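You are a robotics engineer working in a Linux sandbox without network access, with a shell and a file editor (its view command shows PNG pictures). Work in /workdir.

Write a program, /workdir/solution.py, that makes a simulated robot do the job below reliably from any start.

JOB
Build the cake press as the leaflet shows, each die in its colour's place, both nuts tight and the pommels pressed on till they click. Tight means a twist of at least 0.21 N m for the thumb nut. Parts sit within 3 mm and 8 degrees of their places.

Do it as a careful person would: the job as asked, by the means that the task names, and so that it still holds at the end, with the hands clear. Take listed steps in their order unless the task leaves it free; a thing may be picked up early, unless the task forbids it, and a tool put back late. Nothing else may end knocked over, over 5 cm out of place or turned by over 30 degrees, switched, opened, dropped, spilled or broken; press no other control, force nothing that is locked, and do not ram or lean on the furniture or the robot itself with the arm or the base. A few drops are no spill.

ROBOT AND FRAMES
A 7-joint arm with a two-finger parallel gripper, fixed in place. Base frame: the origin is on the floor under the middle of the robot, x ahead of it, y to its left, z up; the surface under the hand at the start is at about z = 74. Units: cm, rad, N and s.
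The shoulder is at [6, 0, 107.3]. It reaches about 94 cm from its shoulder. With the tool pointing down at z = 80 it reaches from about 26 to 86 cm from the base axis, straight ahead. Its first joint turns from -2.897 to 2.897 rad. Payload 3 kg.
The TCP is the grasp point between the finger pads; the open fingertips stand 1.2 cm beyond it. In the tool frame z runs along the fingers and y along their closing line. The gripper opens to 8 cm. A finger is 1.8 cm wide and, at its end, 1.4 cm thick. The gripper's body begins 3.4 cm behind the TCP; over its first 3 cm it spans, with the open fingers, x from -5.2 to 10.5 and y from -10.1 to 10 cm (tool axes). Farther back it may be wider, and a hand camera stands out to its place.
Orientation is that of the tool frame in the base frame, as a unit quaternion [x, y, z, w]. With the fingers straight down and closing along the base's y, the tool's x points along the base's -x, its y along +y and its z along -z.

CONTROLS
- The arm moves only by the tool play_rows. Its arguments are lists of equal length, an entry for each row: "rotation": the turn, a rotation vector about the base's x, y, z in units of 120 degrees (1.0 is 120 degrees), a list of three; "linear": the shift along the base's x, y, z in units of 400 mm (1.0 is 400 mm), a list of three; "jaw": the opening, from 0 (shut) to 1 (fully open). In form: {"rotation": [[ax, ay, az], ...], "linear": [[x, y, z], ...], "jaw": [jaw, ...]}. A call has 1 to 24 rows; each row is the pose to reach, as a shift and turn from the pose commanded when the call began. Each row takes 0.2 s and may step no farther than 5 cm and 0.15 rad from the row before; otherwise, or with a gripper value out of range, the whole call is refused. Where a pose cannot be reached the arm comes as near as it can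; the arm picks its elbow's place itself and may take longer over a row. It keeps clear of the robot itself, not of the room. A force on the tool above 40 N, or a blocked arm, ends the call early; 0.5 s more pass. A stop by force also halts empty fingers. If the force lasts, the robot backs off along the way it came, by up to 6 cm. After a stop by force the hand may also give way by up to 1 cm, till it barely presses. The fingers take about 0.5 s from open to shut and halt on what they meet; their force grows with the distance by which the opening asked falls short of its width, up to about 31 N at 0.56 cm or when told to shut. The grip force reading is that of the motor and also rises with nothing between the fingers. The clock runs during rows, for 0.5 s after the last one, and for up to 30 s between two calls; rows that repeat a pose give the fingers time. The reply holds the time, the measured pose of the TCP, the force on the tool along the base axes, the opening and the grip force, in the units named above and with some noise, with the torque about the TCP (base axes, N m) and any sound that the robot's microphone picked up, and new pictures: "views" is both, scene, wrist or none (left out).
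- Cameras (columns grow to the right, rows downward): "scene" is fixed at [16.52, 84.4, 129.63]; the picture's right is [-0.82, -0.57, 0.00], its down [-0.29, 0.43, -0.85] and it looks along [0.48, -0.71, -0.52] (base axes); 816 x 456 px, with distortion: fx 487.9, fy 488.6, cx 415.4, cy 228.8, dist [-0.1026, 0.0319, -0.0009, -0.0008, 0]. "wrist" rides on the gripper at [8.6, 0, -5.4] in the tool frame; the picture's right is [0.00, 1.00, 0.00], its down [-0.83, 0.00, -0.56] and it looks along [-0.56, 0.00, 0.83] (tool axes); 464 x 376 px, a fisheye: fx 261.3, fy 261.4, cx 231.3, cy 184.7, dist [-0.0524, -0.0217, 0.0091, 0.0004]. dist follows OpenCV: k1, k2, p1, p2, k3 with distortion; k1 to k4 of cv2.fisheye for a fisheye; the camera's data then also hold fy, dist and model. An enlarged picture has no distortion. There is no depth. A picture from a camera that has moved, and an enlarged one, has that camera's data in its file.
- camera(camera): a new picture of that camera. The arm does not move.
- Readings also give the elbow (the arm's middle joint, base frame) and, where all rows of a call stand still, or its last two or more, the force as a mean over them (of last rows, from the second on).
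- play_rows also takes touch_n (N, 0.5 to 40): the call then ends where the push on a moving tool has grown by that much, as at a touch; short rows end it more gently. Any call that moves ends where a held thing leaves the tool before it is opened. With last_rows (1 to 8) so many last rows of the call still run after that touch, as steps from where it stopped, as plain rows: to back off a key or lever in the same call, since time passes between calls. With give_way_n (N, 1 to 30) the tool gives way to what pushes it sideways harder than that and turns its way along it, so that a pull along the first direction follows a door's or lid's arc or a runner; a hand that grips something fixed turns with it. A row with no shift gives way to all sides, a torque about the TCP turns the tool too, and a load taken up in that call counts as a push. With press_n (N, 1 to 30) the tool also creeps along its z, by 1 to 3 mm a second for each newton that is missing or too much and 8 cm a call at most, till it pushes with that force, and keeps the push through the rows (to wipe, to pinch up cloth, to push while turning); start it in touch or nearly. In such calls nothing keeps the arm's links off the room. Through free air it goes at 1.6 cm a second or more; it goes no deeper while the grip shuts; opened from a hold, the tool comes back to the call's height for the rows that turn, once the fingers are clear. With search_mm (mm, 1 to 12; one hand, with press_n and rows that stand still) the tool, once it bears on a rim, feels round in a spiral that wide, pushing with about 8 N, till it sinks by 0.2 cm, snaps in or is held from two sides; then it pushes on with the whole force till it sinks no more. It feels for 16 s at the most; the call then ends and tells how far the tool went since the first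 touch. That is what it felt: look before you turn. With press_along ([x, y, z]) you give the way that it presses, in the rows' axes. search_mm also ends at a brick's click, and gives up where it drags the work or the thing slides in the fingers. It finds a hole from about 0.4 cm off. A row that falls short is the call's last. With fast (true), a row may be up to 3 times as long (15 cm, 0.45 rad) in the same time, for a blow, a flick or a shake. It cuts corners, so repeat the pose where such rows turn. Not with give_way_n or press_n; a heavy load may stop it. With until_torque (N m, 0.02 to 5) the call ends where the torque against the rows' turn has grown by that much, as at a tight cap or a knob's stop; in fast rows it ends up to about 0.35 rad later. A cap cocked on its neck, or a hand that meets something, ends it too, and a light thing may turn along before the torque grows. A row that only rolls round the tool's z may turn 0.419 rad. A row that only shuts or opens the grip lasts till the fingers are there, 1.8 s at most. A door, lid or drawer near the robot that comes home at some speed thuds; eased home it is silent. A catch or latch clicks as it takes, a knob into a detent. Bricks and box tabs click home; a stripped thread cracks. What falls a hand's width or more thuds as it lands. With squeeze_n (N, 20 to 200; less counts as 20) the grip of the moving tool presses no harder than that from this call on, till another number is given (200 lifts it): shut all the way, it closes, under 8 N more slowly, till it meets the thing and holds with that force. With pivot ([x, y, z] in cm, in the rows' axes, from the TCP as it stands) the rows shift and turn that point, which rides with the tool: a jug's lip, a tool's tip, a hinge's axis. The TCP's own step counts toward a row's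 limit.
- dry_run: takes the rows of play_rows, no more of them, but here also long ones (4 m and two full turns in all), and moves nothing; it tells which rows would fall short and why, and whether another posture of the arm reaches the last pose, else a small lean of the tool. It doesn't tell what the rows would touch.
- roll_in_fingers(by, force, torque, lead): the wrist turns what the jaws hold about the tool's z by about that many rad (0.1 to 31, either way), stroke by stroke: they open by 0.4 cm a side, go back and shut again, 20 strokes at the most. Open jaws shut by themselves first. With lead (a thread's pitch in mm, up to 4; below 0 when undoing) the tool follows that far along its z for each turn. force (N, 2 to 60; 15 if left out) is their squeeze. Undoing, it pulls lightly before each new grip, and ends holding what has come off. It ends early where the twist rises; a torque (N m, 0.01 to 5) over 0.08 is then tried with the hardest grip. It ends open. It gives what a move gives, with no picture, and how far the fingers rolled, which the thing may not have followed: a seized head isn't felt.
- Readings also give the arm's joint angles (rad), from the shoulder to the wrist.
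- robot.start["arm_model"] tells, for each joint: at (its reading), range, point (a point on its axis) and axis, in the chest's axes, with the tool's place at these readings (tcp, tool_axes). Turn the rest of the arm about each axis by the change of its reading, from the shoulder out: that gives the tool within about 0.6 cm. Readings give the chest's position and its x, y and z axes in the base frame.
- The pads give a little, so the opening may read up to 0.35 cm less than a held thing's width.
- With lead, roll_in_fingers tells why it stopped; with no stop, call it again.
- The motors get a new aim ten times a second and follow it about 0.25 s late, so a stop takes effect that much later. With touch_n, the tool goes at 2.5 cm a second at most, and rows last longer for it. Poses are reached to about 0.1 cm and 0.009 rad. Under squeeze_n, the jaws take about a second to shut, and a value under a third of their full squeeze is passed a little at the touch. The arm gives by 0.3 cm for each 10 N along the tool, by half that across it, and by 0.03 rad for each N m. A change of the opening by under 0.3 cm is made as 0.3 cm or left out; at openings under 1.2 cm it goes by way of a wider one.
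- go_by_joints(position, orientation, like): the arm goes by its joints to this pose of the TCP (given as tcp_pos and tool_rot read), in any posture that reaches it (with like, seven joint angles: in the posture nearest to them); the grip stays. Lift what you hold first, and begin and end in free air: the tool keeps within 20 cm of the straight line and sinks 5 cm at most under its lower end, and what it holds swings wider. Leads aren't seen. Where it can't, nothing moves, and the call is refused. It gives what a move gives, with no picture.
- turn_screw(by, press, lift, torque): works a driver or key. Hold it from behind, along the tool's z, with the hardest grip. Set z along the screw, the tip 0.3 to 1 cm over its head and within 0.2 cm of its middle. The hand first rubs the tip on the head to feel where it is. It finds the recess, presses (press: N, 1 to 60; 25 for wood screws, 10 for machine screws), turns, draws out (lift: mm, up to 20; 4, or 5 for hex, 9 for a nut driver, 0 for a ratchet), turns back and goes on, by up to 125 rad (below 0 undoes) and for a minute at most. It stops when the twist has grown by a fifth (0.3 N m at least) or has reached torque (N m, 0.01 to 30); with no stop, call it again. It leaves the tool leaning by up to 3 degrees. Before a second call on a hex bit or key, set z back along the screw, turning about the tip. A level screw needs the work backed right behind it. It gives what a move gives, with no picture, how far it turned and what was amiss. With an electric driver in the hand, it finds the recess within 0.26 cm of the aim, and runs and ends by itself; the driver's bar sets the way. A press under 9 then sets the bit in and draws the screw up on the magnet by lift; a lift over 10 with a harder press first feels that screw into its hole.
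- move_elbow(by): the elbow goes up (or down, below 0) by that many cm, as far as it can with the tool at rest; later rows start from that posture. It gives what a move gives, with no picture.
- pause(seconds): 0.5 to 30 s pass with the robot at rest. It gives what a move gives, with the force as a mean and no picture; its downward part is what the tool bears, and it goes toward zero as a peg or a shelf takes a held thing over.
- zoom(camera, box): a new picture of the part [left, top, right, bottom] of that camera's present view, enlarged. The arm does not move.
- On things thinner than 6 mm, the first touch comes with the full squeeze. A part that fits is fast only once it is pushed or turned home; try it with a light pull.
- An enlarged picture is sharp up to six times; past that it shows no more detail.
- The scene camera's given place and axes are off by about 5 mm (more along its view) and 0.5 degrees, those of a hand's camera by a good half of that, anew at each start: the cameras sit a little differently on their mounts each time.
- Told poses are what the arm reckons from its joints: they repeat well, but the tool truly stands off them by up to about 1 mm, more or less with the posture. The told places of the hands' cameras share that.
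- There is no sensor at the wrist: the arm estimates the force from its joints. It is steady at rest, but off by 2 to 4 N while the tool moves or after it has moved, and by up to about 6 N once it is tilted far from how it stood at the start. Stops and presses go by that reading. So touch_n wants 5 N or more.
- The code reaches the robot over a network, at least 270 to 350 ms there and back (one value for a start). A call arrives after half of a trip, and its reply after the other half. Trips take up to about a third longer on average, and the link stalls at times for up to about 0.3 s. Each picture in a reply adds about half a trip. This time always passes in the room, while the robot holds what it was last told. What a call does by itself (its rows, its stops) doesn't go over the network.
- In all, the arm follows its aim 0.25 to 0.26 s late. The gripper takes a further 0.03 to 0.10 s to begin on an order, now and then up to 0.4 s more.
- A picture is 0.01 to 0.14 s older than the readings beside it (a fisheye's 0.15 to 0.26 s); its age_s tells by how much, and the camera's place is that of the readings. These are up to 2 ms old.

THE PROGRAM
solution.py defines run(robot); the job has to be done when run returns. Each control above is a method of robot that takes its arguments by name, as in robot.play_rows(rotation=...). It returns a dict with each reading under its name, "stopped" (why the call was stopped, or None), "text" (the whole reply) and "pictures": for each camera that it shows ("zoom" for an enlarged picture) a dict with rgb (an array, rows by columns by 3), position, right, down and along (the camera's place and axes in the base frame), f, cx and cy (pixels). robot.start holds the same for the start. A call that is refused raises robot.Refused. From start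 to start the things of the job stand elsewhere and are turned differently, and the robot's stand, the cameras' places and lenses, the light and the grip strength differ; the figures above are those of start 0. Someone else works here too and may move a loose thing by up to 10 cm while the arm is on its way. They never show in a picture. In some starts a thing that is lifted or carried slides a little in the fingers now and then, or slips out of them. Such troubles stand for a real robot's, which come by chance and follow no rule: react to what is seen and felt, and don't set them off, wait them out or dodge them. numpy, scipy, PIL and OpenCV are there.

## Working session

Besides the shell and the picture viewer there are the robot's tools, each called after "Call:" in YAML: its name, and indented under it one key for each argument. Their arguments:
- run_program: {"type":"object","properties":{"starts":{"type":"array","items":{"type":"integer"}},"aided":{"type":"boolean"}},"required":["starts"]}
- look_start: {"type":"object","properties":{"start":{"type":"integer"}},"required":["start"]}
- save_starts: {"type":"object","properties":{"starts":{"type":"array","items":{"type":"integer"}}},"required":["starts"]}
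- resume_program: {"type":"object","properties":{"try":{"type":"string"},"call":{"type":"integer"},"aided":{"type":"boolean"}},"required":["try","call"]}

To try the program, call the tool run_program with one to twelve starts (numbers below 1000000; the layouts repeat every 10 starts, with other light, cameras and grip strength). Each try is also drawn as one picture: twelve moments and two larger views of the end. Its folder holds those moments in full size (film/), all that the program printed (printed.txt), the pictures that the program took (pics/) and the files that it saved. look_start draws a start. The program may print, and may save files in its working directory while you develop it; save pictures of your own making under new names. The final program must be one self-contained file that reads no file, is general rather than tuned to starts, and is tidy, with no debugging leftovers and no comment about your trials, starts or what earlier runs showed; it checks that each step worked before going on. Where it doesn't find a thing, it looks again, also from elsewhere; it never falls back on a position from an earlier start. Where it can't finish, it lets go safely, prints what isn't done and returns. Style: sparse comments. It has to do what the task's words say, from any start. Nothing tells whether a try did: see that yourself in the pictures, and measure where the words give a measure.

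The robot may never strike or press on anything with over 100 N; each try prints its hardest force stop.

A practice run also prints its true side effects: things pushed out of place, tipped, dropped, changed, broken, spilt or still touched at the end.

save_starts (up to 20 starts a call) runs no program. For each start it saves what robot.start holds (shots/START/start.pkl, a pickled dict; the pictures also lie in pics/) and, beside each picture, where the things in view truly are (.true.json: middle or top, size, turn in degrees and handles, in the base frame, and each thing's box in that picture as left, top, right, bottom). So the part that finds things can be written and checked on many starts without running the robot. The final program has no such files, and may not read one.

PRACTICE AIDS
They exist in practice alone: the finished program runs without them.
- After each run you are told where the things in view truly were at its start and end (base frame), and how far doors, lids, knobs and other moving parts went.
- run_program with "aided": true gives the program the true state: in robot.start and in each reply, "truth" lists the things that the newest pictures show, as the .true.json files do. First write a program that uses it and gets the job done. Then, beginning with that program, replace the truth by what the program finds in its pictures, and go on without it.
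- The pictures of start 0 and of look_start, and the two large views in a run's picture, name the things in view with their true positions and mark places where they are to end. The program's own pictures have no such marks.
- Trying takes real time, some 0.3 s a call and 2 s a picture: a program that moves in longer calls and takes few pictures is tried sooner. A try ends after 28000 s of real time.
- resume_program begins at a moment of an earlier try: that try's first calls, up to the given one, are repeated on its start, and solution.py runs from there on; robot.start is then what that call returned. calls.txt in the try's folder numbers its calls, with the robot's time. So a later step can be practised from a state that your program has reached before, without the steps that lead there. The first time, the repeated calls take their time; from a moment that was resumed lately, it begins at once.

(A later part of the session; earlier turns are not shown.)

```bash
cd /workdir; cat src/k_job.py; cat dev/final.py dev/build.sh dev/t_job.py dev/t_torture.py dev/lg.sh dev/ed.py; ls runs/033_start33 runs/032_start40
```

```text
@dataclass
class Step:
    """One part going on; heights are those of its underside over the base's top."""
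    kind: Kind
    along: float
    seat: float
    rims: tuple             # heights at which it has to enter something, the first one first
    top: object             # what shows of it when it sits
    target: object = None   # what shows of its seat
    target_at: float = 0.0
    tap: float = 0.0        # the opening at which the fingertips can press on it

    @property
    def entry(self):
        return self.rims[0]


def leaflet():
    stations, stem_top = (0, -PITCH, PITCH), RED.height + PLUNGERS.height
    bar_top = SHOULDER + BAR.height
    return [Step(PLATE, 0, 0, (STUD_TOP, SHOULDER), PLATE.shape),
            *(Step(kind, x, 0, (PLATE.height, PEG.height), DIE_TOP)
              for kind, x in zip((RED, YELLOW, GREEN), stations)),
            *(Step(TUBES, x, 0, (RED.height, PLATE.height), TUBE_TOP, DIE_TOP, tap=3.4) for x in stations),
            *(Step(PLUNGERS, x, RED.height, (TUBES.height,), STEM_TOP, TUBE_TOP) for x in stations),
            Step(BAR, 0, SHOULDER, (stem_top, STUD_TOP), BAR.shape),
            *(Step(BUSHES, x, bar_top - 1.04, (stem_top, bar_top), FLANGE, STEM_TOP, RED.height, 1.4) for x in stations),
            *(Step(NUTS, x, bar_top, (STUD_TOP,), NUT, STUD) for x in (-SPAN, SPAN)),
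            *(Step(POMMELS, x, stem_top - 1.2, (stem_top,), POMMEL, STEM_TOP, RED.height) for x in stations)]


class Builder(Handler):
    """Puts the press together."""
    TWIST, LEAD, TRIES = 0.32, 1.25, 9

    def __init__(self, robot):
        super().__init__(robot)
        self.steps, self.mislaid, self.doubt_base = leaflet(), None, False

    def seat_of(self, step):
        return self.base.pose @ Pose(np.array([step.along, 0, step.seat]))

    def press_before(self, kind):
        """The press as it will stand when the last part of this kind is fetched."""
        steps = leaflet()
        last = max(i for i, step in enumerate(steps) if step.kind is kind)
        return [Thing(step.kind, self.seat_of(step), True) for step in steps[:last]]

    def make_room(self):
        """Moves the parts aside that the growing press would keep the hand from."""
        room, kinds = self.room, list(dict.fromkeys(step.kind for step in leaflet()))
        for i, kind in enumerate(kinds):
            for thing in room.loose(kind):
                gone = [t for earlier in kinds[:i] for t in room.loose(earlier)]
                with room.imagining(self.press_before(kind), gone):
                    hemmed_in = not self.grasp_for(thing, margin=0.8)
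                if hemmed_in and thing in room.things:
                    note('make room', kind.name, thing.pose.p)
                    self.take(thing)
                    self.park()

    def at_seat(self, step, hands, opening):
        """Of the hand's poses at a seat, the one that leaves it most room."""
        seat, twists = self.seat_of(step), [self.arm.stance(hand)[3] for hand in hands]
        hand = self.room.best([(h, 0.1 * abs(t - 0.3) + 0.2 * (t > 2.9)) for h, t in zip(hands, twists)],
                              hand_boxes(opening), [t for t in self.room.things if t.fitted and t.covers(seat.p, 0)])
        if not hand:
            raise Trouble(f'the hand has no room to fit the {step.kind.name}')
        return hand

    def turns(self, step, pose):
        spins = (0, 180) if step.kind.length else range(0, 360, 5)
        return [pose.moved(0, np.radians(spin) * Z) for spin in spins]

    def aim(self, step):
        """Brings the held part over its seat, from the side of the press, and measures where it has to go."""
        kind, base, arm = step.kind, self.base.pose, self.arm
        hands = [self.holding(pose) for pose in self.turns(step, self.seat_of(step))]
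        seat = self.at_seat(step, hands, min(kind.width + 1.2, 8)) @ self.held.pose
        hand = self.at_height(seat, step.entry + 2.1)
        side = self.at_height(seat, 3.5).moved(9 * np.sign(base.into(arm.aim.p)[1]) * base.R[:, 1])
        self.travel(hand, [side] * bool(apart(arm.aim.p, hand.p) > 9 and arm.reaches(side, 1)))
        rim = ball(level(seat.p, base.p[2] + step.entry), min(step.target.radius, kind.width / 2) + 0.5) if step.target else ()
        view = self.check_hold(also=rim)
        if not self.holds_well():
            raise Trouble(f'the {kind.name} has slid in the fingers')
        if not step.target:
            return seat
        view.cover(arm.pose.out(self.held.points()))
        target = base @ Pose(np.array([step.along, 0, step.target_at]))
        for play in (0.4, 0.9) if step.target is STEM_TOP else (0.16,):
            pose, support = search(view, step.target, [target], [play, play, 0.03, 0, 0, 0], [(X, play), (Y, play)], 0.04)
            note('target', kind.name, support, base.R.T @ (pose.p - target.p), hand.R.T @ (pose.p - target.p), np.degrees(arm.stance(hand)[3]))
            if support > 0.55 and apart(pose.p, target.p) < 1.1 * play:
                return seat.moved(pose.p - target.p)
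        return seat

    def height(self):
        return (self.arm.pose @ self.held.pose).p[2] - self.base.pose.p[2]

    def at_height(self, pose, height):
        """The hand's pose that holds the part straight over this pose, at a height above the base."""
        return self.holding(Pose(level(pose.p, self.base.pose.p[2] + height), pose.R))

    def on_rim(self, step):
        return any(-0.25 < self.height() - rim < 0.2 for rim in step.rims)

    def bear_down(self, goal, force):
        """Goes down to the goal and on, until the hand pushes with this force."""
        arm = self.arm
        goal = goal.moved(-(0.4 + 0.06 * force) * Z)
        return arm.follow([goal], max(0.12, arm.aim.gap(goal)[0] / 23.5), touch_n=force)

    def lower(self, step, seat):
        """Threads the held part onto its seat and pushes it home; tells whether it has gone in."""
        arm, centre = self.arm, Pose(self.seat_of(step).p, seat.R)
        arm.go(self.at_height(seat, step.entry + 0.35), step=0.4)
        path = [self.at_height(seat, step.entry - 0.3)]
        if step.kind is BUSHES:
            # The stem has some play: the bush draws it into the middle of the bar's hole.
            seat = centre
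            path += [self.at_height(seat, step.rims[1] + 0.6)]
        if step.entry - step.seat > 3:
            path += [self.at_height(seat, max(step.seat + 1, step.rims[1] + 0.4))]
        if not arm.follow(path, 0.14, touch_n=6):
            self.bear_down(self.holding(seat), 6)
        note('lowered', step.kind.name, self.height() - step.seat, (arm.pose @ self.held.pose).p - seat.p, arm.reading['wrist_force'])
        for _ in step.rims:
            if self.on_rim(step):
                arm.play([arm.aim] * 3, press_n=12, search_mm=2.5)
                note('searched', self.height() - step.seat, (arm.pose @ self.held.pose).p - seat.p, arm.reading['stopped'])
        if step.kind is not NUTS and step.seat + 0.12 < self.height() < step.entry - 0.1:
            self.bear_down(self.at_height(arm.pose @ self.held.pose, step.seat), 24)
            note('pushed', self.height() - step.seat, (arm.pose @ self.held.pose).p - seat.p, arm.sounds)
            if self.height() < step.seat + 0.3:
                arm.go(arm.aim.moved(level(self.holding(centre).p - arm.aim.p, 0.05)), step=0.1)
        if step.seat - 0.4 < self.height() < step.rims[-1] - 0.25:
            return True
        arm.creep(arm.aim.moved((step.entry + 2.1 - self.height()) * Z))
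        return False

    def seen_on_seat(self, step, thing):
        """Looks at a part that was put on, and returns by how much it stands proud."""
        seat = Pose(self.seat_of(step).p, thing.pose.R)
        rise = min(step.entry - step.seat, 2.0)
        points = Thing(step.kind, seat).points()
        points = points[points[:, 2] > seat.p[2] + step.kind.height - 2]
        view = self.eye.look(np.vstack([points + shift for shift in ball(rise / 2 * Z, 0.3 + rise / 2)]))
        spread, axes = [0.1, 0.1, 0.3, 0, 0, 0.01], [(X, 0.16), (Y, 0.16), (Z, rise / 2 + 0.2)]
        pose, support = max(search(view, step.top, [seat.moved((rise / 2 - 0.1) * Z)], spread, axes, 0.08),
                            fit([view], step.top, seat, spread), key=lambda found: found[1])
        note('seated', step.kind.name, support, self.base.pose.R.T @ (pose.p - seat.p))
        least = 0.52 if thing.stray and step.kind is not POMMELS else 0.4
        if support < least or apart(pose.p, seat.p) > 0.4 or pose.p[2] < seat.p[2] - 0.3:
            if thing.stray:
                self.room.things.remove(thing)
                self.mislaid = seat.p
            thing.stray = self.doubt_base = True
            raise Trouble(f'the {step.kind.name} was not seen on its seat')
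        thing.pose, thing.stray = pose, False
        return pose.p[2] - seat.p[2]

    def hover(self, step, point, opening):
        """Brings the fingertips over a point of the press, and returns the pose in which they touch it."""
        arm, hand = self.arm, Pose(point + 1.2 * Z, self.base.pose.R @ DOWN)
        hand = self.at_seat(step, self.turns(step, hand), opening)
        arm.jaw = opening
        self.travel(hand.moved(Z))
        return hand

    def tap(self, step, thing, force):
        """Presses on a part with the fingertips; returns by how much it then stands proud."""
        point = thing.pose.out([PITCH / 2 * bool(step.kind.length), 0, step.kind.height])
        hand = self.hover(step, point, step.tap)
        self.bear_down(hand.moved((self.seat_of(step).p[2] - thing.pose.p[2]) * Z), force)
        note('tapped', self.arm.pose.p - hand.p, self.arm.sounds)
        self.arm.go(hand.moved(0.8 * Z), step=0.5)
        self.arm.grip(min(step.kind.width + 1.2, 8))
        return self.seen_on_seat(step, thing)

    def screw(self, step, thing):
        """Runs a nut down its stud until it bears on the bar with the wanted twist."""
        arm, by = self.arm, 25
        for _ in range(8):
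            grasp = Pose(level(self.seat_of(step).p, thing.pose.p[2] + NUTS.tips + 1.2),
                         turn(swing(arm.aim.R[:, 2], -Z)) @ arm.aim.R)
            arm.creep(Pose(level(grasp.p, arm.aim.p[2]), grasp.R))
            arm.creep(grasp)
            stopped = arm.call('roll_in_fingers', by=by, force=15, torque=self.TWIST, lead=np.copysign(self.LEAD, by))
            note('rolled', arm.reading['fingers rolled'], stopped, arm.reading['ft_torque'], arm.sounds)
            arm.grip(NUTS.width + 1.2)
            proud, tight = self.seen_on_seat(step, thing), 'torque asked' in str(stopped)
            if tight and proud < 0.2:
                arm.creep(arm.aim.moved(2.5 * Z))
                return
            by = -7 if tight and by > 0 else 25
        raise Trouble('the thumb nut did not come tight')

    def finish(self, step, thing):
        """Checks a part that is on its seat, and does what it still takes to make it fast."""
        proud = self.seen_on_seat(step, thing)
        if step.kind is NUTS:
            return self.screw(step, thing)
        for force in (30, 38):
            if proud > 0.15 or (step.kind is POMMELS and 'snap' not in self.arm.sounds):
                proud = self.tap(step, thing, force)
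        if proud > 0.25:
            self.pick(thing)
            raise Trouble(f'the {step.kind.name} did not go home')

    def on_seat(self, step):
        return next((t for t in self.room.things
                     if t.kind is step.kind and t.fitted and apart(t.pose.p, self.seat_of(step).p) < 2), None)

    def fit_part(self, step):
        thing = self.on_seat(step)
        if thing:
            top = self.seat_of(step).p + (min(step.entry - step.seat, 2) + step.kind.height) * Z
            self.hover(step, top, min(step.kind.width + 1.2, 8))
        else:
            self.fetch(step.kind)
            self.arm.sounds = ''
            if not any(self.lower(step, self.aim(step)) for _ in range(2)):
                self.doubt_base = True
                raise Trouble(f'the {step.kind.name} did not go onto its seat')
            thing = self.let_go(True)
        self.finish(step, thing)

    def recover(self, step):
        """After a mishap: draws back, sets down what the hand still holds, and looks for what it has lost."""
        arm = self.arm
        if self.held and not arm.loaded:
            lost, self.held = arm.pose @ self.held.pose, None
            if step and apart(lost.p, self.seat_of(step).p) < 2 and not self.on_seat(step):
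                self.room.things.append(Thing(step.kind, self.seat_of(step), fitted=True, stray=True))
            else:
                self.mislaid = lost.p
        if not self.held and arm.jaw < arm.opening - 0.3:
            arm.grip(arm.opening + 1.2)
        arm.follow([arm.aim @ Pose(-2.5 * Z)], 0.5, touch_n=8)
        if self.held:
            self.check_hold(strict=False)
            self.park()
        arm.jaw = 8.0 if arm.pose.p[2] > self.room.table + 18 else arm.jaw
        if self.doubt_base:
            self.doubt_base = False
            self.follow_base()
        if self.mislaid is not None:
            place, self.mislaid = self.mislaid, None
            self.take_stock(self.look_over(place))

    def persist(self, action, step=None):
        """Does something, and after a mishap sets things right and tries again."""
        for attempt in range(self.TRIES):
            try:
                if attempt:
                    self.recover(step)
                return action(step) if step else action()
            except Trouble as trouble:
                note('TROUBLE', trouble)
                print(f'Try {attempt + 1}: {trouble}.')
        raise Trouble(f'{self.TRIES} tries failed')

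    def build(self):
        self.persist(self.gauge)
        self.persist(self.survey)
        with suppress(Trouble):
            self.persist(self.make_room)
        while self.steps:
            note('STEP', _dump(self, f'state{19 - len(self.steps):02d}.pkl'))
            self.persist(self.fit_part, self.steps[0])
            self.steps.pop(0)

    def withdraw(self):
        """Ends with the hand empty and well above the table."""
        arm = self.arm
        with suppress(Trouble):
            if arm.loaded:
                self.park()
        with suppress(Trouble):
            if arm.loaded:
                arm.follow([Pose(level(arm.aim.p, self.room.table), arm.aim.R)], 0.5, touch_n=5)
                self.let_go(False)
        with suppress(Trouble):
            arm.follow([arm.aim.moved(max(self.room.table + 28 - arm.aim.p[2], 0) * Z)], 1)
            arm.grip(8)


def run(robot):
    builder = Builder(robot)
    try:
        builder.build()
        print('The press is built.')
    except Trouble as trouble:
        print(f'Stopped, as {trouble}. Not fitted: {", ".join(step.kind.name for step in builder.steps)}.')
    finally:
        builder.withdraw()
import glob,ast,re,collections
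s=''.join(open(f).read() for f in sorted(glob.glob('/workdir/src/[a-y]_*.py')))
s=''.join(l for l in s.splitlines(True) if not l.lstrip().startswith('note('))
s=re.sub(r'\n{4,}','\n\n\n',s)
tree=ast.parse(s); open('/workdir/solution.py','w').write(s)
for i,l in enumerate(s.splitlines(),1):
    if len(l)>120: print('long',i,len(l),l.strip()[:70])
words=collections.Counter(re.findall(r'[A-Za-z_]\w*',s))
for n in ast.walk(tree):
    name=n.name if isinstance(n,(ast.FunctionDef,ast.ClassDef)) else n.id if isinstance(n,ast.Name) and isinstance(n.ctx,ast.Store) else None
    if name and words[name]<2: print('unused',name)
for f in ast.walk(tree):
    if isinstance(f,ast.FunctionDef):
        st={n.id for n in ast.walk(f) if isinstance(n,ast.Name) and isinstance(n.ctx,ast.Store)}|{a.arg for a in f.args.args}
        ld={n.id for n in ast.walk(f) if isinstance(n,ast.Name) and isinstance(n.ctx,ast.Load)}
        if st-ld-{'_','self'}: print('unused local',f.name,st-ld-{'_','self'})
print(len(s.splitlines()),'lines')
#!/bin/bash
# build.sh [extra file]: development build
cd /workdir && cat src/[a-y]_*.py dev/state.py $1 dev/harness.py > solution.py && python -c "import ast;ast.parse(open('/workdir/solution.py').read())"

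# ---- development only: emulated drops ----
_RNG = [None]; _PLAN = {}; _INJ = [None]; _NAME = ['']
def _plan(robot):
    rng = _RNG[0] = np.random.default_rng(int(np.asarray(robot.start['pictures']['scene']['rgb']).sum()))
    for i in range(19):
        if rng.random() < (0.3 if i in (0, 10) else 0.9): _PLAN[i] = ("move", float(rng.uniform(0.62, 0.95)))
    note('PLAN', sorted(_PLAN.items()))
_play = Arm.play
def play(self, poses, **o):
    if _INJ[0] is None or len(poses) < 5: return _play(self, poses, **o)
    (frac, width), _INJ[0] = _INJ[0], None
    k = max(int(frac * len(poses)), 1); first = max(k - 20, 0)
    if first: _play(self, poses[:first])
    rows, aim = poses[first:k + 2], self.aim
    note('INJECT at', rows[min(k - first, len(rows) - 1)].p)
    self.reading = self.robot.play_rows(linear=[((r.p - aim.p) / 40).tolist() for r in rows], rotation=[(turn_of(r.R @ aim.R.T) / np.radians(120)).tolist() for r in rows],
        jaw=[0 if i < k - first else min((width + 0.9) / 8, 1) for i in range(len(rows))])
    self.aim = self.pose
    try: return _play(self, [self.aim] * 4)
    finally:
        truth = self.robot.camera(camera='scene').get('truth') or []
        note('TRUTH', [(t['centre'], t['tilt']) for t in truth if _NAME[0].split()[0] in t['name']])
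Arm.play = play
_aim = Builder.aim
def aim(self, step):
    what = _PLAN.pop(19 - len(self.steps), None); arm = self.arm; _NAME[0] = step.kind.name
    if what and what[0] == 'move': _INJ[0] = (what[1], step.kind.width)
    if what and what[0] == 'tip':
        p = arm.aim.p; away = [level(arm.shoulder + r * heading(arm.bearing(p) + a), self.room.table) for r in (52, 60, 68) for a in np.arange(-1, 1, .1)]
        free = self.room.open_table(); spot = max(away, key=lambda q: min(free(q[None]), 12) - 0.02 * apart(q, p))
        self.travel(arm.at(spot + 18 * Z, np.pi / 2)); R = turn(np.radians(68 if step.kind is not PLUNGERS else 45) * arm.aim.R[:, 1]) @ arm.aim.R
        arm.go(Pose(arm.aim.p, R))
        low = min(arm.aim.out(self.held.points())[:, 2].min(), arm.aim.out(corners(hand_boxes(5)))[:, 2].min())
        arm.follow([arm.aim.moved((self.room.table + 2 - low) * Z)], 0.5, touch_n=10)
        note('INJECT tip', arm.aim.p, np.degrees((arm.aim @ self.held.pose).tilt))
        arm.loaded = False; arm.grip(8); arm.go(arm.aim.moved(12 * Z)); arm.go(arm.at(arm.aim.p, np.pi / 2)); arm.loaded = True; arm.grip(0)
    return _aim(self, step)
Builder.aim = aim
_run0 = run
def run(robot):
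    _plan(robot); _run0(robot)
#!/bin/bash
# lg.sh RUN : shortened log
sed 's/stopped in row \([0-9]*\): the force on the tool changed.*as far along as the tool got/TOUCH\1/; s/; the commanded pose is now the measured one//' /workdir/runs/$1/${2:-log}.txt | cut -c1-${3:-200}
def edit(p,*pairs):
    p='/workdir/'+p; s=open(p).read()
    for a,b in pairs:
        assert s.count(a)==1,(p,a,s.count(a))
        s=s.replace(a,b)
    open(p,'w').write(s)
runs/032_start40:
calls.txt
film.png
printed.txt
solution.py

runs/033_start33:
calls.txt
film.png
fit_0008_001.jpg
fit_0009_002.jpg
fit_0018_003.jpg
fit_0020_004.jpg
fit_0022_005.jpg
fit_0024_006.jpg
fit_0026_007.jpg
fit_0028_008.jpg
fit_0030_009.jpg
fit_0032_010.jpg
fit_0034_011.jpg
fit_0039_012.jpg
fit_0040_013.jpg
fit_0043_014.jpg
fit_0044_015.jpg
fit_0045_016.jpg
fit_0046_017.jpg
fit_0049_018.jpg
fit_0055_019.jpg
fit_0056_020.jpg
fit_0057_021.jpg
fit_0058_022.jpg
fit_0058_023.jpg
fit_0061_024.jpg
fit_0062_025.jpg
fit_0065_026.jpg
fit_0066_027.jpg
fit_0067_028.jpg
fit_0068_029.jpg
fit_0069_030.jpg
fit_0069_031.jpg
fit_0074_032.jpg
fit_0077_033.jpg
fit_0080_034.jpg
fit_0085_035.jpg
fit_0087_036.jpg
fit_0094_037.jpg
fit_0099_038.jpg
fit_0104_039.jpg
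fit_0110_040.jpg
fit_0110_041.jpg
fit_0110_042.jpg
fit_0110_043.jpg
fit_0110_044.jpg
fit_0110_045.jpg
fit_0110_046.jpg
fit_0110_047.jpg
fit_0110_048.jpg
fit_0110_049.jpg
fit_0110_050.jpg
fit_0116_051.jpg
fit_0117_052.jpg
fit_0117_053.jpg
fit_0117_054.jpg
fit_0117_055.jpg
fit_0117_056.jpg
fit_0117_057.jpg
fit_0117_058.jpg
fit_0117_059.jpg
fit_0117_060.jpg
fit_0117_061.jpg
fit_0117_062.jpg
fit_0123_063.jpg
fit_0128_064.jpg
fit_0135_065.jpg
fit_0135_066.jpg
fit_0135_067.jpg
fit_0135_068.jpg
fit_0135_069.jpg
fit_0135_070.jpg
fit_0135_071.jpg
fit_0135_072.jpg
fit_0135_073.jpg
fit_0135_074.jpg
fit_0135_075.jpg
fit_0141_076.jpg
fit_0142_077.jpg
fit_0142_078.jpg
fit_0142_079.jpg
fit_0142_080.jpg
fit_0142_081.jpg
fit_0142_082.jpg
fit_0142_083.jpg
fit_0142_084.jpg
fit_0142_085.jpg
fit_0142_086.jpg
fit_0142_087.jpg
fit_0148_088.jpg
fit_0153_089.jpg
fit_0156_090.jpg
fit_0163_091.jpg
fit_0168_092.jpg
fit_0173_093.jpg
fit_0180_094.jpg
fit_0180_095.jpg
fit_0180_096.jpg
fit_0183_097.jpg
fit_0186_098.jpg
fit_0191_099.jpg
fit_0194_100.jpg
fit_0201_101.jpg
fit_0206_102.jpg
fit_0211_103.jpg
fit_0218_104.jpg
fit_0218_105.jpg
fit_0218_106.jpg
fit_0218_107.jpg
fit_0218_108.jpg
fit_0218_109.jpg
fit_0218_110.jpg
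fit_0218_111.jpg
fit_0218_112.jpg
fit_0218_113.jpg
fit_0218_114.jpg
fit_0224_115.jpg
fit_0227_116.jpg
fit_0232_117.jpg
fit_0232_118.jpg
fit_0235_119.jpg
fit_0241_120.jpg
fit_0242_121.jpg
fit_0242_122.jpg
fit_0242_123.jpg
fit_0242_124.jpg
fit_0242_125.jpg
fit_0242_126.jpg
fit_0242_127.jpg
fit_0242_128.jpg
fit_0242_129.jpg
fit_0242_130.jpg
fit_0242_131.jpg
fit_0248_132.jpg
fit_0253_133.jpg
fit_0256_134.jpg
fit_0264_135.jpg
fit_0271_136.jpg
fit_0274_137.jpg
fit_0279_138.jpg
fit_0282_139.jpg
fit_0286_140.jpg
fit_0287_141.jpg
fit_0287_142.jpg
fit_0287_143.jpg
fit_0287_144.jpg
fit_0287_145.jpg
fit_0287_146.jpg
fit_0287_147.jpg
fit_0287_148.jpg
fit_0287_149.jpg
fit_0287_150.jpg
fit_0287_151.jpg
fit_0293_152.jpg
fit_0298_153.jpg
fit_0301_154.jpg
fit_0309_155.jpg
fit_0316_156.jpg
fit_0319_157.jpg
fit_0324_158.jpg
fit_0327_159.jpg
fit_0332_160.jpg
fit_0333_161.jpg
fit_0333_162.jpg
fit_0333_163.jpg
fit_0333_164.jpg
fit_0333_165.jpg
fit_0333_166.jpg
fit_0333_167.jpg
fit_0333_168.jpg
fit_0333_169.jpg
fit_0333_170.jpg
fit_0333_171.jpg
fit_0339_172.jpg
fit_0344_173.jpg
fit_0348_174.jpg
fit_0357_175.jpg
fit_0365_176.jpg
fit_0370_177.jpg
fit_0373_178.jpg
fit_0378_179.jpg
fit_0378_180.jpg
fit_0378_181.jpg
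fit_0378_182.jpg
fit_0378_183.jpg
fit_0378_184.jpg
fit_0378_185.jpg
fit_0378_186.jpg
fit_0378_187.jpg
fit_0378_188.jpg
fit_0378_189.jpg
fit_0385_190.jpg
fit_0386_191.jpg
fit_0386_192.jpg
fit_0386_193.jpg
fit_0386_194.jpg
fit_0386_195.jpg
fit_0386_196.jpg
fit_0386_197.jpg
fit_0386_198.jpg
fit_0386_199.jpg
fit_0386_200.jpg
fit_0386_201.jpg
fit_0392_202.jpg
fit_0397_203.jpg
fit_0400_204.jpg
fit_0410_205.jpg
fit_0418_206.jpg
fit_0421_207.jpg
fit_0426_208.jpg
fit_0429_209.jpg
fit_0434_210.jpg
fit_0435_211.jpg
fit_0435_212.jpg
fit_0435_213.jpg
fit_0435_214.jpg
fit_0435_215.jpg
fit_0435_216.jpg
fit_0435_217.jpg
fit_0435_218.jpg
fit_0435_219.jpg
fit_0435_220.jpg
fit_0435_221.jpg
fit_0441_222.jpg
fit_0446_223.jpg
fit_0450_224.jpg
fit_0459_225.jpg
fit_0466_226.jpg
fit_0469_227.jpg
fit_0475_228.jpg
fit_0478_229.jpg
fit_0481_230.jpg
fit_0482_231.jpg
fit_0482_232.jpg
fit_0482_233.jpg
fit_0482_234.jpg
fit_0482_235.jpg
fit_0482_236.jpg
fit_0482_237.jpg
fit_0482_238.jpg
fit_0482_239.jpg
fit_0482_240.jpg
fit_0482_241.jpg
fit_0488_242.jpg
fit_0493_243.jpg
fit_0496_244.jpg
fit_0505_245.jpg
fit_0505_246.jpg
fit_0507_247.jpg
fit_0510_248.jpg
fit_0517_249.jpg
fit_0518_250.jpg
fit_0518_251.jpg
fit_0518_252.jpg
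fit_0518_253.jpg
fit_0518_254.jpg
fit_0518_255.jpg
fit_0518_256.jpg
fit_0518_257.jpg
fit_0518_258.jpg
fit_0518_259.jpg
fit_0518_260.jpg
fit_0524_261.jpg
fit_0529_262.jpg
fit_0532_263.jpg
fit_0540_264.jpg
fit_0548_265.jpg
log.txt
printed.txt
raw.txt
solution.py
state00.pkl
state01.pkl
state02.pkl
state03.pkl
texts.txt
```

```bash
cd /workdir; python dev/final.py; cat dev/harness.py dev/state.py; dev/lg.sh 033_start33 log 220 | tail -120
```

```text
long 820 124 return np.vstack([thing.points() for thing in self.things if thing not
long 989 121 return self.wide_view(max(hands, key=lambda hand: min(room.sight_gap(h
long 1191 121 if score < 0.52 or any(t.covers(place, 0.3) for t in room.things) or a
long 1210 126 known = [ground.foot(ground.drawn(t.pose.out(kind.face[1] * Z)), kind.
long 1321 125 for lean in (0.6, 0.68, 0.76) for spin in (0, -0.05, 0.05, -0.15, 0.15
long 1470 122 choices.append((0.1 * apart(place, here) + abs(spin) / 2 - min(gap, 5 
long 1476 122 if room.best([(self.holding(kind.resting(place, spun @ R)), 0)], boxes
long 1479 130 if (room.best([choice for choice in next(self.grasps(thing)) if choice
long 1510 124 hands = [grasp.moved(-drag * heading(self.arm.bearing(grasp.p))) for d
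long 1572 121 *(Step(BUSHES, x, bar_top - 1.04, (stem_top, bar_top), FLANGE, STEM_TO
long 1627 127 rim = ball(level(seat.p, base.p[2] + step.entry), min(step.target.radi
long 1636 122 pose, support = search(view, step.target, [target], [play, play, 0.03,
unused run
unused __matmul__
unused local gauge {'miss'}
unused local press_before {'kind'}
unused local park {'room'}
1832 lines


# ---- development only ----
import pickle as _pk, time as _tm
_T0 = _tm.time(); _N = [0]; _LOG = []
def _fmt(a):
    if isinstance(a, (float, np.floating)): return f'{a:.3f}'.rstrip('0').rstrip('.')
    if isinstance(a, (list, tuple, np.ndarray)): return '[' + ' '.join(_fmt(x) for x in a) + ']'
    if isinstance(a, Pose): return _fmt(a.p) + _fmt(np.round(np.degrees(turn_of(a.R)), 2))
    return str(a)
def note(*a):
    with open('log.txt', 'a') as f: f.write(f'#{_C[0]} ' + ' '.join(_fmt(x) for x in a) + '\n')
def _overlay(v, shape, pose):
    im = np.clip(v.rgb * min(2.0, 110 / v.rgb.mean()), 0, 255).astype(np.uint8)
    P, N = v.edges(shape, pose)
    if len(P):
        o, w = v.offsets(P, N, 2); ok = (abs(o) < max(1.1 * v.pixel(P), .015)) & (w > .2)
        for u, g in zip(v.project(P), ok): cv2.circle(im, tuple(np.round(u * 16).astype(int)), 16, (0, 255, 255) if g else (255, 0, 255), -1, cv2.LINE_AA, 4)
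    return im
_search = search
def search(view, shape, poses, *a, **k):
    r = _search(view, shape, poses, *a, **k)
    im = _overlay(view, shape, r[0]); _N[0] += 1
    cv2.putText(im, f'#{_C[0]} {r[1]:.2f}', (4, 20), 0, .7, (255, 255, 0), 2)
    cv2.imwrite(f'fit_{_C[0]:04d}_{_N[0]:03d}.jpg', im[..., ::-1])
    return r
_C = [0]
class _Spy:
    def __init__(s, r): s._r = r; s.start = r.start; s.Refused = r.Refused
    def __getattr__(s, n):
        f = getattr(s._r, n)
        def g(**k):
            _C[0] += 1
            r = f(**k)
            with open('raw.txt', 'a') as o:
                o.write(f"#{_C[0]} {n} {len(k.get('jaw', []))} { {a: b for a, b in k.items() if a not in ('jaw', 'linear', 'rotation', 'box')} } " + ' '.join(_fmt(r.get(x)) for x in ('clock', 'tcp_pos', 'wrist_force', 'opening', 'grasp_force', 'joint angles', 'stopped') if x in r) + '\n')
            with open('texts.txt', 'a') as o: o.write(f"#{_C[0]} {n}\n{r['text']}\n")
            return r
        return g
_run = run
def run(robot):
    try: _run(_Spy(robot))
    finally: note('end', _tm.time() - _T0, _tm.process_time())

_KINDS = {k.name: k for k in (*ROUND, PLATE, BAR, STAND, REST)}
def _dump(b, name):
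    import pickle
    th = lambda t: (t.kind.name, t.pose.p, t.pose.R, t.fitted, t.stray, t.support, t.perched)
    pickle.dump(dict(mount=(b.eye.mount.p, b.eye.mount.R), axes=b.eye.axes, lens=(b.eye.lens, b.eye.distortion, b.eye.size), table=b.room.table, things=[th(t) for t in b.room.things],
        held=th(b.held) if b.held else None, seen=b.room.seen, wood=b.room.wood, clutter=b.room.clutter, card=b.room.card, aim=(b.arm.aim.p, b.arm.aim.R), jaw=b.arm.jaw, shoulder=b.arm.shoulder, left=len(b.steps)), open(name, 'wb'))
    return name
def _load(robot, name, cls):
    import pickle
    d = pickle.load(open(name, 'rb')); th = lambda t: Thing(_KINDS[t[0]], Pose(t[1], t[2]), *t[3:])
    b = cls.__new__(cls); a = b.arm = Arm.__new__(Arm); e = b.eye = Eye.__new__(Eye)
    a.robot, a.reading, a.jaw, a.aim, a.shoulder = robot, robot.start, d['jaw'], Pose(*d['aim']), d['shoulder']
    a.loaded, a.sounds, a.shunned = bool(d['held']), '', []
    if 'tcp_pos' not in a.reading: a.reading = robot.pause(seconds=0.5)
    if a.aim.gap(a.pose)[0] > 0.5: note('DIVERGED', a.aim.p, a.pose.p); a.aim = a.pose
    e.arm, e.axes, e.mount = a, d['axes'], Pose(*d['mount']); e.lens, e.distortion, e.size = d['lens']
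    r = b.room = Room(a, d['table']); r.things = [th(t) for t in d['things']]; r.seen, r.wood, r.clutter = d['seen'], d['wood'], d['clutter']
    if 'card' in d: r.card = d['card']
    else:
        d0 = pickle.load(open(name[:-6] + '00.pkl', 'rb')); w = r.wood; r.wood = d0['wood']; r.find_card(); r.wood = w
    b.base = [t for t in r.things if t.kind is STAND][0]; b.held = th(d['held']) if d['held'] else None
    b.surveyed, b.mislaid, b.doubt_base, b.steps = True, None, False, leaflet()[19 - d.get('left', 19):]
    return b
#319 hold green die 0.692 [-0.056 0.068 2.04] [-0.004 -0.002 0.001] [0.062 -0.258 -0] 4.26
#320 set down [-0.052 -0.062 0.015] TOUCH11 [-0.583 0.684 0.487 2.105 -0.7 0.494 -2.087]
#327 base support 0.92
#327 base again [-0.045 -0.02 -0] -0.021
#332 again green die 0.585 [62.124 -2.496 74.828] 0
#333 inspect [61.845 -2.482 74.03] [green die]
#333   ranked [[green die 0 0.58 30 [62.131 -2.494 74.821]] [green die 180 0.54 26 [62.117 -2.493 74.821]] [green die 90 0.19 -52 [61.709 -2.598 76.234]]]
#333   ranked [[green die 0 0.58 30 [62.131 -2.494 74.821]] [green die 180 0.54 26 [62.117 -2.493 74.821]] [green die 176 0.59 24 ^ [62.166 -2.498 74.707]]]
#336   ranked [[green die 0 0.59 30 [62.097 -2.427 74.899]] [green die 180 0.55 28 [62.1 -2.43 74.85]] [green die 0 0.59 21 ^ [62.094 -2.427 74.909]]]
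#339 sight green die 0.744 [-0.077 0.011 -0.04] [-0 0 -0] [15 0 -0]
#342 grip 4.26 44.3
#344 hold green die 0.713 [-0.034 0.079 2.058] [0.039 0.079 0.007] [0.161 0.372 0] 4.26
#348 hold green die 0.733 [-0.016 0.082 2.591] [0.017 0.003 0.533] [0.054 0.204 -0] 4.21
#350 lowered green die 0.729 [-0.021 0.031 0.729] [-1.2 0.5 0.2]
#351 searched 0.699 [0.162 0.114 0.699] None
#352 searched 0.659 [-0.1 0.283 0.659] None
#353 pushed 0.649 [0.001 0.302 0.649] 
#357 hold green die 0.774 [-0.056 0.1 2.519] [-0.04 0.019 -0.072] [-0.907 -0.627 0.001] 4.21
#360 lowered green die 0.71 [0.026 0.05 0.71] [-0.5 -0.3 0]
#361 searched 0.69 [-0.002 -0.151 0.69] None
#362 searched 0.7 [0.01 -0.384 0.7] None
#363 TROUBLE the green die did not go onto its seat
#365 hold green die 0.733 [-0.048 0.105 2.495] [0.008 0.005 -0.024] [-0.119 -0.01 0] 4.21
#365 park [61.755 -2.649 74.06] 0.818 0 [46.383 0 0]
#367 TROUBLE the part slipped out of the fingers
#373 base support 0.912
#373 base again [-0.06 -0.012 -0] 0.012
#378 inspect [63.135 -2.109 74.03] [green die]
#378   ranked [[green die 0 0.57 26 [63.197 -2.138 74.808]] [green die 180 0.53 23 [63.183 -2.138 74.807]] [green die 90 0.22 -61 [62.651 -2.037 76.245]]]
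#378   ranked [[green die 0 0.57 26 [63.197 -2.138 74.808]] [green die 180 0.53 23 [63.183 -2.138 74.807]] [green die 0 0.57 16 ^ [63.199 -2.139 74.805]]]
#381   ranked [[green die 0 0.58 28 [63.233 -2.102 74.789]] [green die 180 0.53 23 [63.234 -2.104 74.753]] [green die 0 0.58 19 ^ [63.24 -2.103 74.775]]]
#385 again green die 0.596 [63.191 -2.106 74.797] 0
#386 inspect [62.896 -2.092 74.03] [green die]
#386   ranked [[green die 0 0.59 32 [63.17 -2.113 74.822]] [green die 180 0.54 27 [63.155 -2.112 74.827]] [green die 90 0.2 -49 [62.535 -2.175 76.236]]]
#386   ranked [[green die 0 0.59 32 [63.17 -2.113 74.822]] [green die 180 0.54 27 [63.155 -2.112 74.827]] [green die 176 0.58 24 ^ [63.197 -2.116 74.728]]]
#389   ranked [[green die 0 0.6 32 [63.199 -2.078 74.791]] [green die 180 0.54 26 [63.194 -2.081 74.78]] [green die 1 0.59 21 ^ [63.2 -2.074 74.797]]]
#392 sight green die 0.691 [-0.113 -0.014 0.04] [-0 -0 0] [40 0 -0]
#395 grip 4.27 43.8
#397 hold green die 0.734 [0.027 0.086 2.091] [0.025 0.078 -0.007] [0.228 0.337 0] 4.26
#400 hold green die 0.704 [0.036 0.09 2.086] [0.009 0.004 -0.006] [0.045 0.085 -0] 4.26
#403 lowered green die 0.704 [0.073 0.076 0.704] [-1 0.4 0]
#404 searched 0.704 [0.273 0.07 0.704] None
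#405 searched 0.694 [-0.247 0.156 0.694] None
#406 pushed 0.574 [-0.129 0.197 0.574] 
#410 hold green die 0.701 [0.007 0.082 1.965] [-0.029 -0.008 -0.121] [0.118 0.039 0.001] 4.26
#412 lowered green die 0.705 [-0.023 -0.014 0.705] [-0.8 0.4 0.3]
#413 searched 0.725 [0.135 -0.032 0.725] None
#414 searched 0.695 [0.24 -0.011 0.695] None
#415 pushed 0.686 [0.299 -0.063 0.686] 
#416 TROUBLE the green die did not go onto its seat
#418 hold green die 0.706 [-0.03 0.074 1.96] [-0.037 -0.007 -0.005] [0.175 -1.07 -0] 4.26
#418 park [62.087 -2.526 74.04] 0.277 0 [147.068 -0.29 -0.407]
#421 hold green die 0.688 [-0.024 0.076 2.212] [0.006 0.001 0.252] [-0.017 0.239 0] 4.22
#422 set down [-0 -0.014 -0.002] TOUCH10 [-0.642 0.707 0.552 2.094 -0.74 0.536 -2.061]
#429 base support 0.91
#429 base again [-0.021 -0.067 -0] -0.005
#434 again green die 0.58 [62.106 -2.455 74.832] 0
#435 inspect [61.829 -2.441 74.03] [green die]
#435   ranked [[green die 0 0.58 30 [62.111 -2.461 74.812]] [green die 180 0.55 29 [62.097 -2.461 74.815]] [green die 90 0.21 -48 [61.458 -2.518 76.23]]]
#435   ranked [[green die 0 0.58 30 [62.111 -2.461 74.812]] [green die 180 0.55 29 [62.097 -2.461 74.815]] [green die 176 0.58 22 ^ [62.146 -2.466 74.703]]]
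#438   ranked [[green die 0 0.58 29 [62.067 -2.422 74.902]] [green die 180 0.55 27 [62.064 -2.423 74.879]] [green die 0 0.59 20 ^ [62.06 -2.421 74.923]]]
#441 sight green die 0.726 [-0.066 0.079 -0.039] [-0 0 -0] [15 0 -0]
#444 grip 4.26 44.3
#446 hold green die 0.724 [0.029 0.073 2.069] [0.029 0.077 0.002] [0.293 0.373 -0] 4.26
#450 hold green die 0.717 [0.023 0.069 2.073] [-0.007 -0.004 0.004] [0.062 -0.032 -0] 4.26
#452 lowered green die 0.707 [-0.022 -0.004 0.707] [-2.4 0.1 -0.6]
#453 searched 0.708 [0.166 0.112 0.708] None
#454 searched 0.698 [-0.309 0.225 0.698] None
#455 pushed 0.688 [-0.24 0.282 0.688] 
#459 hold green die 0.716 [0.03 0.081 2.017] [0.008 0.011 -0.056] [-0.24 -0.245 0] 4.26
#461 lowered green die 0.713 [-0.081 -0.009 0.713] [-1.3 1.3 2.5]
#462 searched 0.724 [0.083 0.102 0.724] None
#463 searched 0.733 [-0.186 0.256 0.733] None
#464 TROUBLE the green die did not go onto its seat
#466 hold green die 0.727 [0.008 0.069 2.031] [-0.023 -0.011 0.014] [0.126 0.048 -0] 4.26
#466 park [72.155 23.683 74.044] 0.388 0 [146.094 -0 -0]
#469 hold green die 0.715 [0.024 0.071 2.027] [0.017 0.002 -0.004] [-0.063 0.172 0] 4.26
#470 set down [-0.02 0.087 -0.011] TOUCH12 [-0.208 1.093 0.71 1.468 -0.84 0.897 -2.133]
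#478 base support 0.92
#478 base again [-0.054 -0.042 -0] -0.03
#481 again green die 0.579 [72.079 23.866 74.826] 0
#482 inspect [71.814 23.773 74.03] [green die]
#482   ranked [[green die 0 0.59 31 [72.089 23.866 74.806]] [green die 180 0.56 30 [72.074 23.862 74.812]] [green die 90 0.22 -45 [71.758 23.592 76.238]]]
#482   ranked [[green die 0 0.59 31 [72.089 23.866 74.806]] [green die 180 0.56 30 [72.074 23.862 74.812]] [green die 176 0.59 26 ^ [72.113 23.873 74.707]]]
#485   ranked [[green die 0 0.58 30 [72.143 23.89 74.717]] [green die 180 0.52 21 [72.142 23.889 74.699]] [green die 176 0.57 20 ^ [72.151 23.888 74.652]]]
#488 sight green die 0.595 [-0.12 0.038 0.074] [0 -0 0] [15 0 -0]
#491 grip 4.27 43.9
#493 hold green die 0.78 [0.094 0.079 2.073] [0.086 0.081 -0.055] [0.197 0.312 0] 4.27
#496 hold green die 0.688 [0.101 0.073 2.075] [0.007 -0.006 0.002] [0.014 0.174 -0] 4.27
#498 lowered green die 0.694 [0.003 0.013 0.694] [-1.8 -0.2 1.3]
#499 searched 0.694 [0.125 -0.075 0.694] None
#500 searched 0.694 [0.313 -0.03 0.694] None
#501 pushed 0.525 [0.595 -0.152 0.525] 
#505 hold green die 0.705 [-0.155 0.087 1.878] [-0.257 0.014 -0.198] [-0.422 -10.835 0.042] 4.26
#505 TROUBLE the green die has slid in the fingers
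#507 hold green die 0.747 [-0.166 0.088 1.878] [-0.01 0.001 0] [-0.115 -0.104 0] 4.26
#507 park [43.695 51.671 74.042] 0.31 0 [148.7 4.058 -9.684]
#510 hold green die 0.746 [-0.27 0.079 2.464] [-0.105 -0.009 0.586] [0.427 -1.751 -0.001] 4.21
#511 set down [0.048 0.052 0.077] TOUCH8 [0.278 0.906 0.696 1.852 -1.141 0.658 -1.845]
#517 again green die 0.589 [43.712 51.798 74.831] 0
#518 inspect [43.545 51.573 74.03] [green die]
#518   ranked [[green die 0 0.59 32 [43.71 51.798 74.836]] [green die 180 0.55 27 [43.701 51.787 74.839]] [green die 90 0.23 -43 [43.452 51.237 76.219]]]
#518   ranked [[green die 0 0.59 32 [43.71 51.798 74.836]] [green die 180 0.55 27 [43.701 51.787 74.839]] [green die 0 0.6 22 ^ [43.705 51.788 74.851]]]
#521   ranked [[green die 0 0.59 31 [43.688 51.806 74.861]] [green die 180 0.54 26 [43.685 51.801 74.847]] [green die 0 0.59 20 ^ [43.685 51.805 74.872]]]
#524 sight green die 0.757 [-0.087 -0.071 -0.028] [-0 -0 -0] [15 0 -0]
#527 grip 4.26 44.2
#529 hold green die 0.793 [0.029 0.083 2.084] [0.007 0.079 0.016] [0.237 0.283 0.002] 4.26
#532 hold green die 0.746 [0.033 0.084 2.079] [0.005 0.001 -0.005] [-0.012 0.004 0] 4.26
#534 lowered green die 0.711 [0.017 0.033 0.711] [-1.9 1.5 3.5]
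#535 searched 0.711 [0.127 0.027 0.711] None
#536 searched 0.701 [0.313 0.132 0.701] None
#540 hold green die 0.698 [0.038 0.08 2.069] [0.004 -0.004 -0.01] [0.113 -0.038 -0] 4.26
#542 lowered green die 0.701 [0.039 -0.048 0.701] [-2.6 0.2 0.8]
#543 searched 0.711 [0.164 -0.117 0.711] None
#544 searched 0.72 [0.346 -0.125 0.72] None
#545 TROUBLE the green die did not go onto its seat
#545 park [62.157 -2.725 74.041] 0.284 0 [148.193 0.283 0.412]
#548 hold green die 0.667 [0.04 0.078 2.058] [0.002 -0.001 -0.011] [0.029 -0.136 -0] 4.26
#549 set down [-0.003 -0.088 0.031] TOUCH10 [-0.684 0.73 0.588 2.079 -0.757 0.565 -2.098]
#554 end 3204.716 146.764
```

```bash
cd /workdir; dev/lg.sh 033_start35 log 260 | tail -40; tail -20 runs/033_start35/printed.txt
```

```text
#1021   ranked [[bush 52 0.43 -17 ^ [64.981 8.066 75.949]] [bush 52 0.39 -27 ^ [67.859 6.118 72.137]] [bush 132 0.4 -27 ^ [64.24 7.332 75.902]]]
#1022 inspect [64.64 -8.756 73.96] [bush]
#1022   ranked [[bush 90 0.4 -167 [64.335 -8.993 75.258]] [bush 63 0.31 -191 [64.162 -7.773 75.084]] [bush 0 0.29 -192 [64.506 -8.541 74.905]]]
#1022   ranked [[bush 53 0.71 47 ^ [64.966 -6.652 75.385]] [bush 53 0.69 42 ^ [65.227 -6.711 75.04]] [bush 53 0.69 38 ^ [61.744 -7.784 79.536]]]
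#1025   ranked [[bush 52 0.67 43 ^ [66.518 -6.993 73.412]] [bush 52 0.63 32 ^ [66.401 -6.968 73.572]] [bush 53 0.56 12 ^ [62.133 -7.902 79.037]]]
#1029 again bush 0.182 [65.84 -6.963 73.392] 53.589
#1030 inspect [66.864 -7.064 73.96] [bush]
#1030   ranked [[bush 63 0.48 8 [67.238 -8.242 75.123]] [bush 90 0.3 -190 [66.863 -8.255 75.259]] [bush 0 0.25 -197 [66.994 -8.417 74.91]]]
#1030   ranked [[bush 118 0.66 34 ^ [68.415 -5.427 77.307]] [bush 62 0.64 31 ^ [69.01 -6.947 78.389]] [bush 118 0.64 31 ^ [68.583 -6.619 77.686]]]
#1033   ranked [[bush 60 0.37 -29 ^ [67.113 -7.538 75.157]] [bush 62 0.35 -34 ^ [66.686 -7.651 74.113]] [bush 61 0.28 -38 ^ [69.735 -7.039 79.76]]]
#1034 inspect [48.384 8.069 73.96] [thumb nut bush]
#1034   ranked [[bush 0 0.83 11 [47.52 8.839 74.911]] [bush 180 0.76 10 [46.977 8.608 74.912]] [bush 63 0.72 10 [47.4 8.796 75.079]]]
#1034   ranked [[bush 117 0.86 8 ^ [48.385 8.614 75.817]] [thumb nut 116 0.89 7 ^ [48.131 8.427 76.11]] [thumb nut 107 0.93 7 ^ [47.827 8.174 76.005]]]
#1035 inspect [63.13 -8.526 73.96] [bush]
#1035   ranked [[bush 90 0.46 -132 [61.759 -10.05 75.265]] [bush 63 0.28 -199 [64.601 -9.355 75.084]] [bush 180 0.2 -216 [61.635 -9.877 74.901]]]
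#1035   ranked [[bush 90 0.58 20 ^ [62.276 -10.04 76.407]] [bush 121 0.58 15 ^ [65.226 -7.082 75.592]] [bush 60 0.43 -19 ^ [65.502 -6.669 76.13]]]
#1038   ranked [[bush 90 0.35 -27 ^ [62.88 -9.997 77.165]] [bush 127 0.37 -36 ^ [65.244 -7.082 75.754]]]
#1039 inspect [64.13 -0.242 73.96] [bush]
#1039   ranked [[bush 90 0.44 -138 [62.55 -0.579 75.259]] [bush 63 0.33 -184 [65.077 -1.405 75.071]] [bush 0 0.24 -203 [65.015 -1.411 74.912]]]
#1039   ranked [[bush 121 0.6 23 ^ [65.278 1.817 75.336]] [bush 121 0.6 22 ^ [64.919 -1.524 74.915]] [bush 121 0.59 20 ^ [65.821 -2.166 76.434]]]
#1042   ranked [[bush 128 0.47 -8 ^ [65.163 -1.916 75.522]] [bush 122 0.44 -13 ^ [65.253 1.811 75.297]] [bush 121 0.44 -14 ^ [65.219 1.718 75.247]]]
#1043 inspect [55.844 -10.281 73.96] [bush]
#1043   ranked [[bush 90 0.49 11 [55.632 -10.808 75.265]] [bush 63 0.26 -53 [55.562 -11.087 75.078]] [bush 0 0.22 -63 [55.061 -10.426 74.892]]]
#1043   ranked [[bush 46 0.45 -12 ^ [63.609 -9.381 83.929]] [bush 47 0.42 -16 ^ [55.227 -10.143 75.326]] [bush 47 0.4 -23 ^ [57.3 -9.998 77.441]]]
#1044 inspect [55.774 -2.719 73.96] [bush]
#1044   ranked [[bush 90 0.4 -13 [54.22 -2.721 75.256]] [bush 63 0.31 -28 [55.935 -2.724 75.081]] [bush 180 0.26 -54 [55.275 -2.481 74.903]]]
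#1044   ranked [[bush 92 0.36 -32 ^ [57.739 -2.876 77.361]] [bush 104 0.32 -46 ^ [56.079 -2.722 75.58]] [bush 62 0.31 -47 ^ [56.079 -2.745 75.241]]]
#1045 inspect [50.992 -1.724 73.96] [bush]
#1045   ranked [[bush 90 0.47 4 [52.502 -0.354 75.247]] [bush 180 0.3 -43 [51.772 -1.927 74.88]] [bush 0 0.29 -45 [51.583 -1.892 74.899]]]
#1045   ranked [[bush 90 0.5 -1 ^ [62.474 -4.69 84.478]] [bush 89 0.5 -1 ^ [61.663 -3.624 83.902]] [bush 90 0.47 -8 ^ [61.434 -4.458 83.374]]]
#1046 inspect [64.578 7.792 73.96] [bush]
#1046   ranked [[bush 90 0.49 -129 [64.42 6.689 75.253]] [bush 63 0.35 -182 [65.355 8.64 75.07]] [bush 180 0.24 -204 [64.461 6.464 74.905]]]
#1046   ranked [[bush 59 0.77 48 ^ [66.786 6.236 75.633]] [bush 121 0.62 26 ^ [65.738 5.869 75.919]] [bush 62 0.59 25 ^ [67.433 4.667 76.888]]]
#1049   ranked [[bush 54 0.58 21 ^ [66.531 6.304 75.298]] [bush 59 0.5 1 ^ [66.5 5.476 75.194]] [bush 126 0.37 -35 ^ [65.49 5.888 75.621]]]
#1049 TROUBLE the hand cannot get at the bush
#1053 again bush 0.638 [66.525 5.591 75.22] 59.315
#1054 inspect [52.984 1.865 73.96] [bush]
#1054   ranked [[bush 90 0.47 4 [54.131 0.76 75.265]] [bush 0 0.45 0 [52.919 1.846 74.918]] [bush 180 0.37 -22 [52.544 1.069 74.89]]]
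#1054   ranked [[bush 90 0.58 22 ^ [61.97 3.66 83.703]] [bush 84 0.51 2 ^ [62.381 3.32 83.445]] [bush 85 0.5 1 ^ [62.368 3.314 83.427]]]
#1056 end 3569.113 792.462
    self.take_stock(ground)
    ~~~~~~~~~~~~~~~^^^^^^^^
  File "solution.py", line 1197, in take_stock
    room.enter(self.inspect([thing.kind], thing.pose.p))
               ~~~~~~~~~~~~^^^^^^^^^^^^^^^^^^^^^^^^^^^^
  File "solution.py", line 1159, in inspect
    things = things and self.cross_check(view, things)
                        ~~~~~~~~~~~~~~~~^^^^^^^^^^^^^^
  File "solution.py", line 1132, in cross_check
    hand = max(hands, key=lambda h: (arm.reaches(h, 1), min(room.sight_gap(h.out(self.eye.in_tool.p), middle), 3),
                                     -apart(h.out(-6 * X), middle)))
  File "solution.py", line 1132, in <lambda>
    hand = max(hands, key=lambda h: (arm.reaches(h, 1), min(room.sight_gap(h.out(self.eye.in_tool.p), middle), 3),
                                                            ~~~~~~~~~~~~~~^^^^^^^^^^^^^^^^^^^^^^^^^^^^^^^^^^^
  File "solution.py", line 812, in sight_gap
    return np.linalg.norm(np.cross(points[points[:, 2] > 3], way), axis=1).min()
           ~~~~~~~~~~~~~~~~~~~~~~~~~~~~~~~~~~~~~~~~~~~~~~~~~~~~~~~~~~~~~~~~~~~^^
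    return umr_minimum(a, axis, None, out, keepdims, initial, where)
ValueError: zero-size array to reduction operation minimum which has no identity
```

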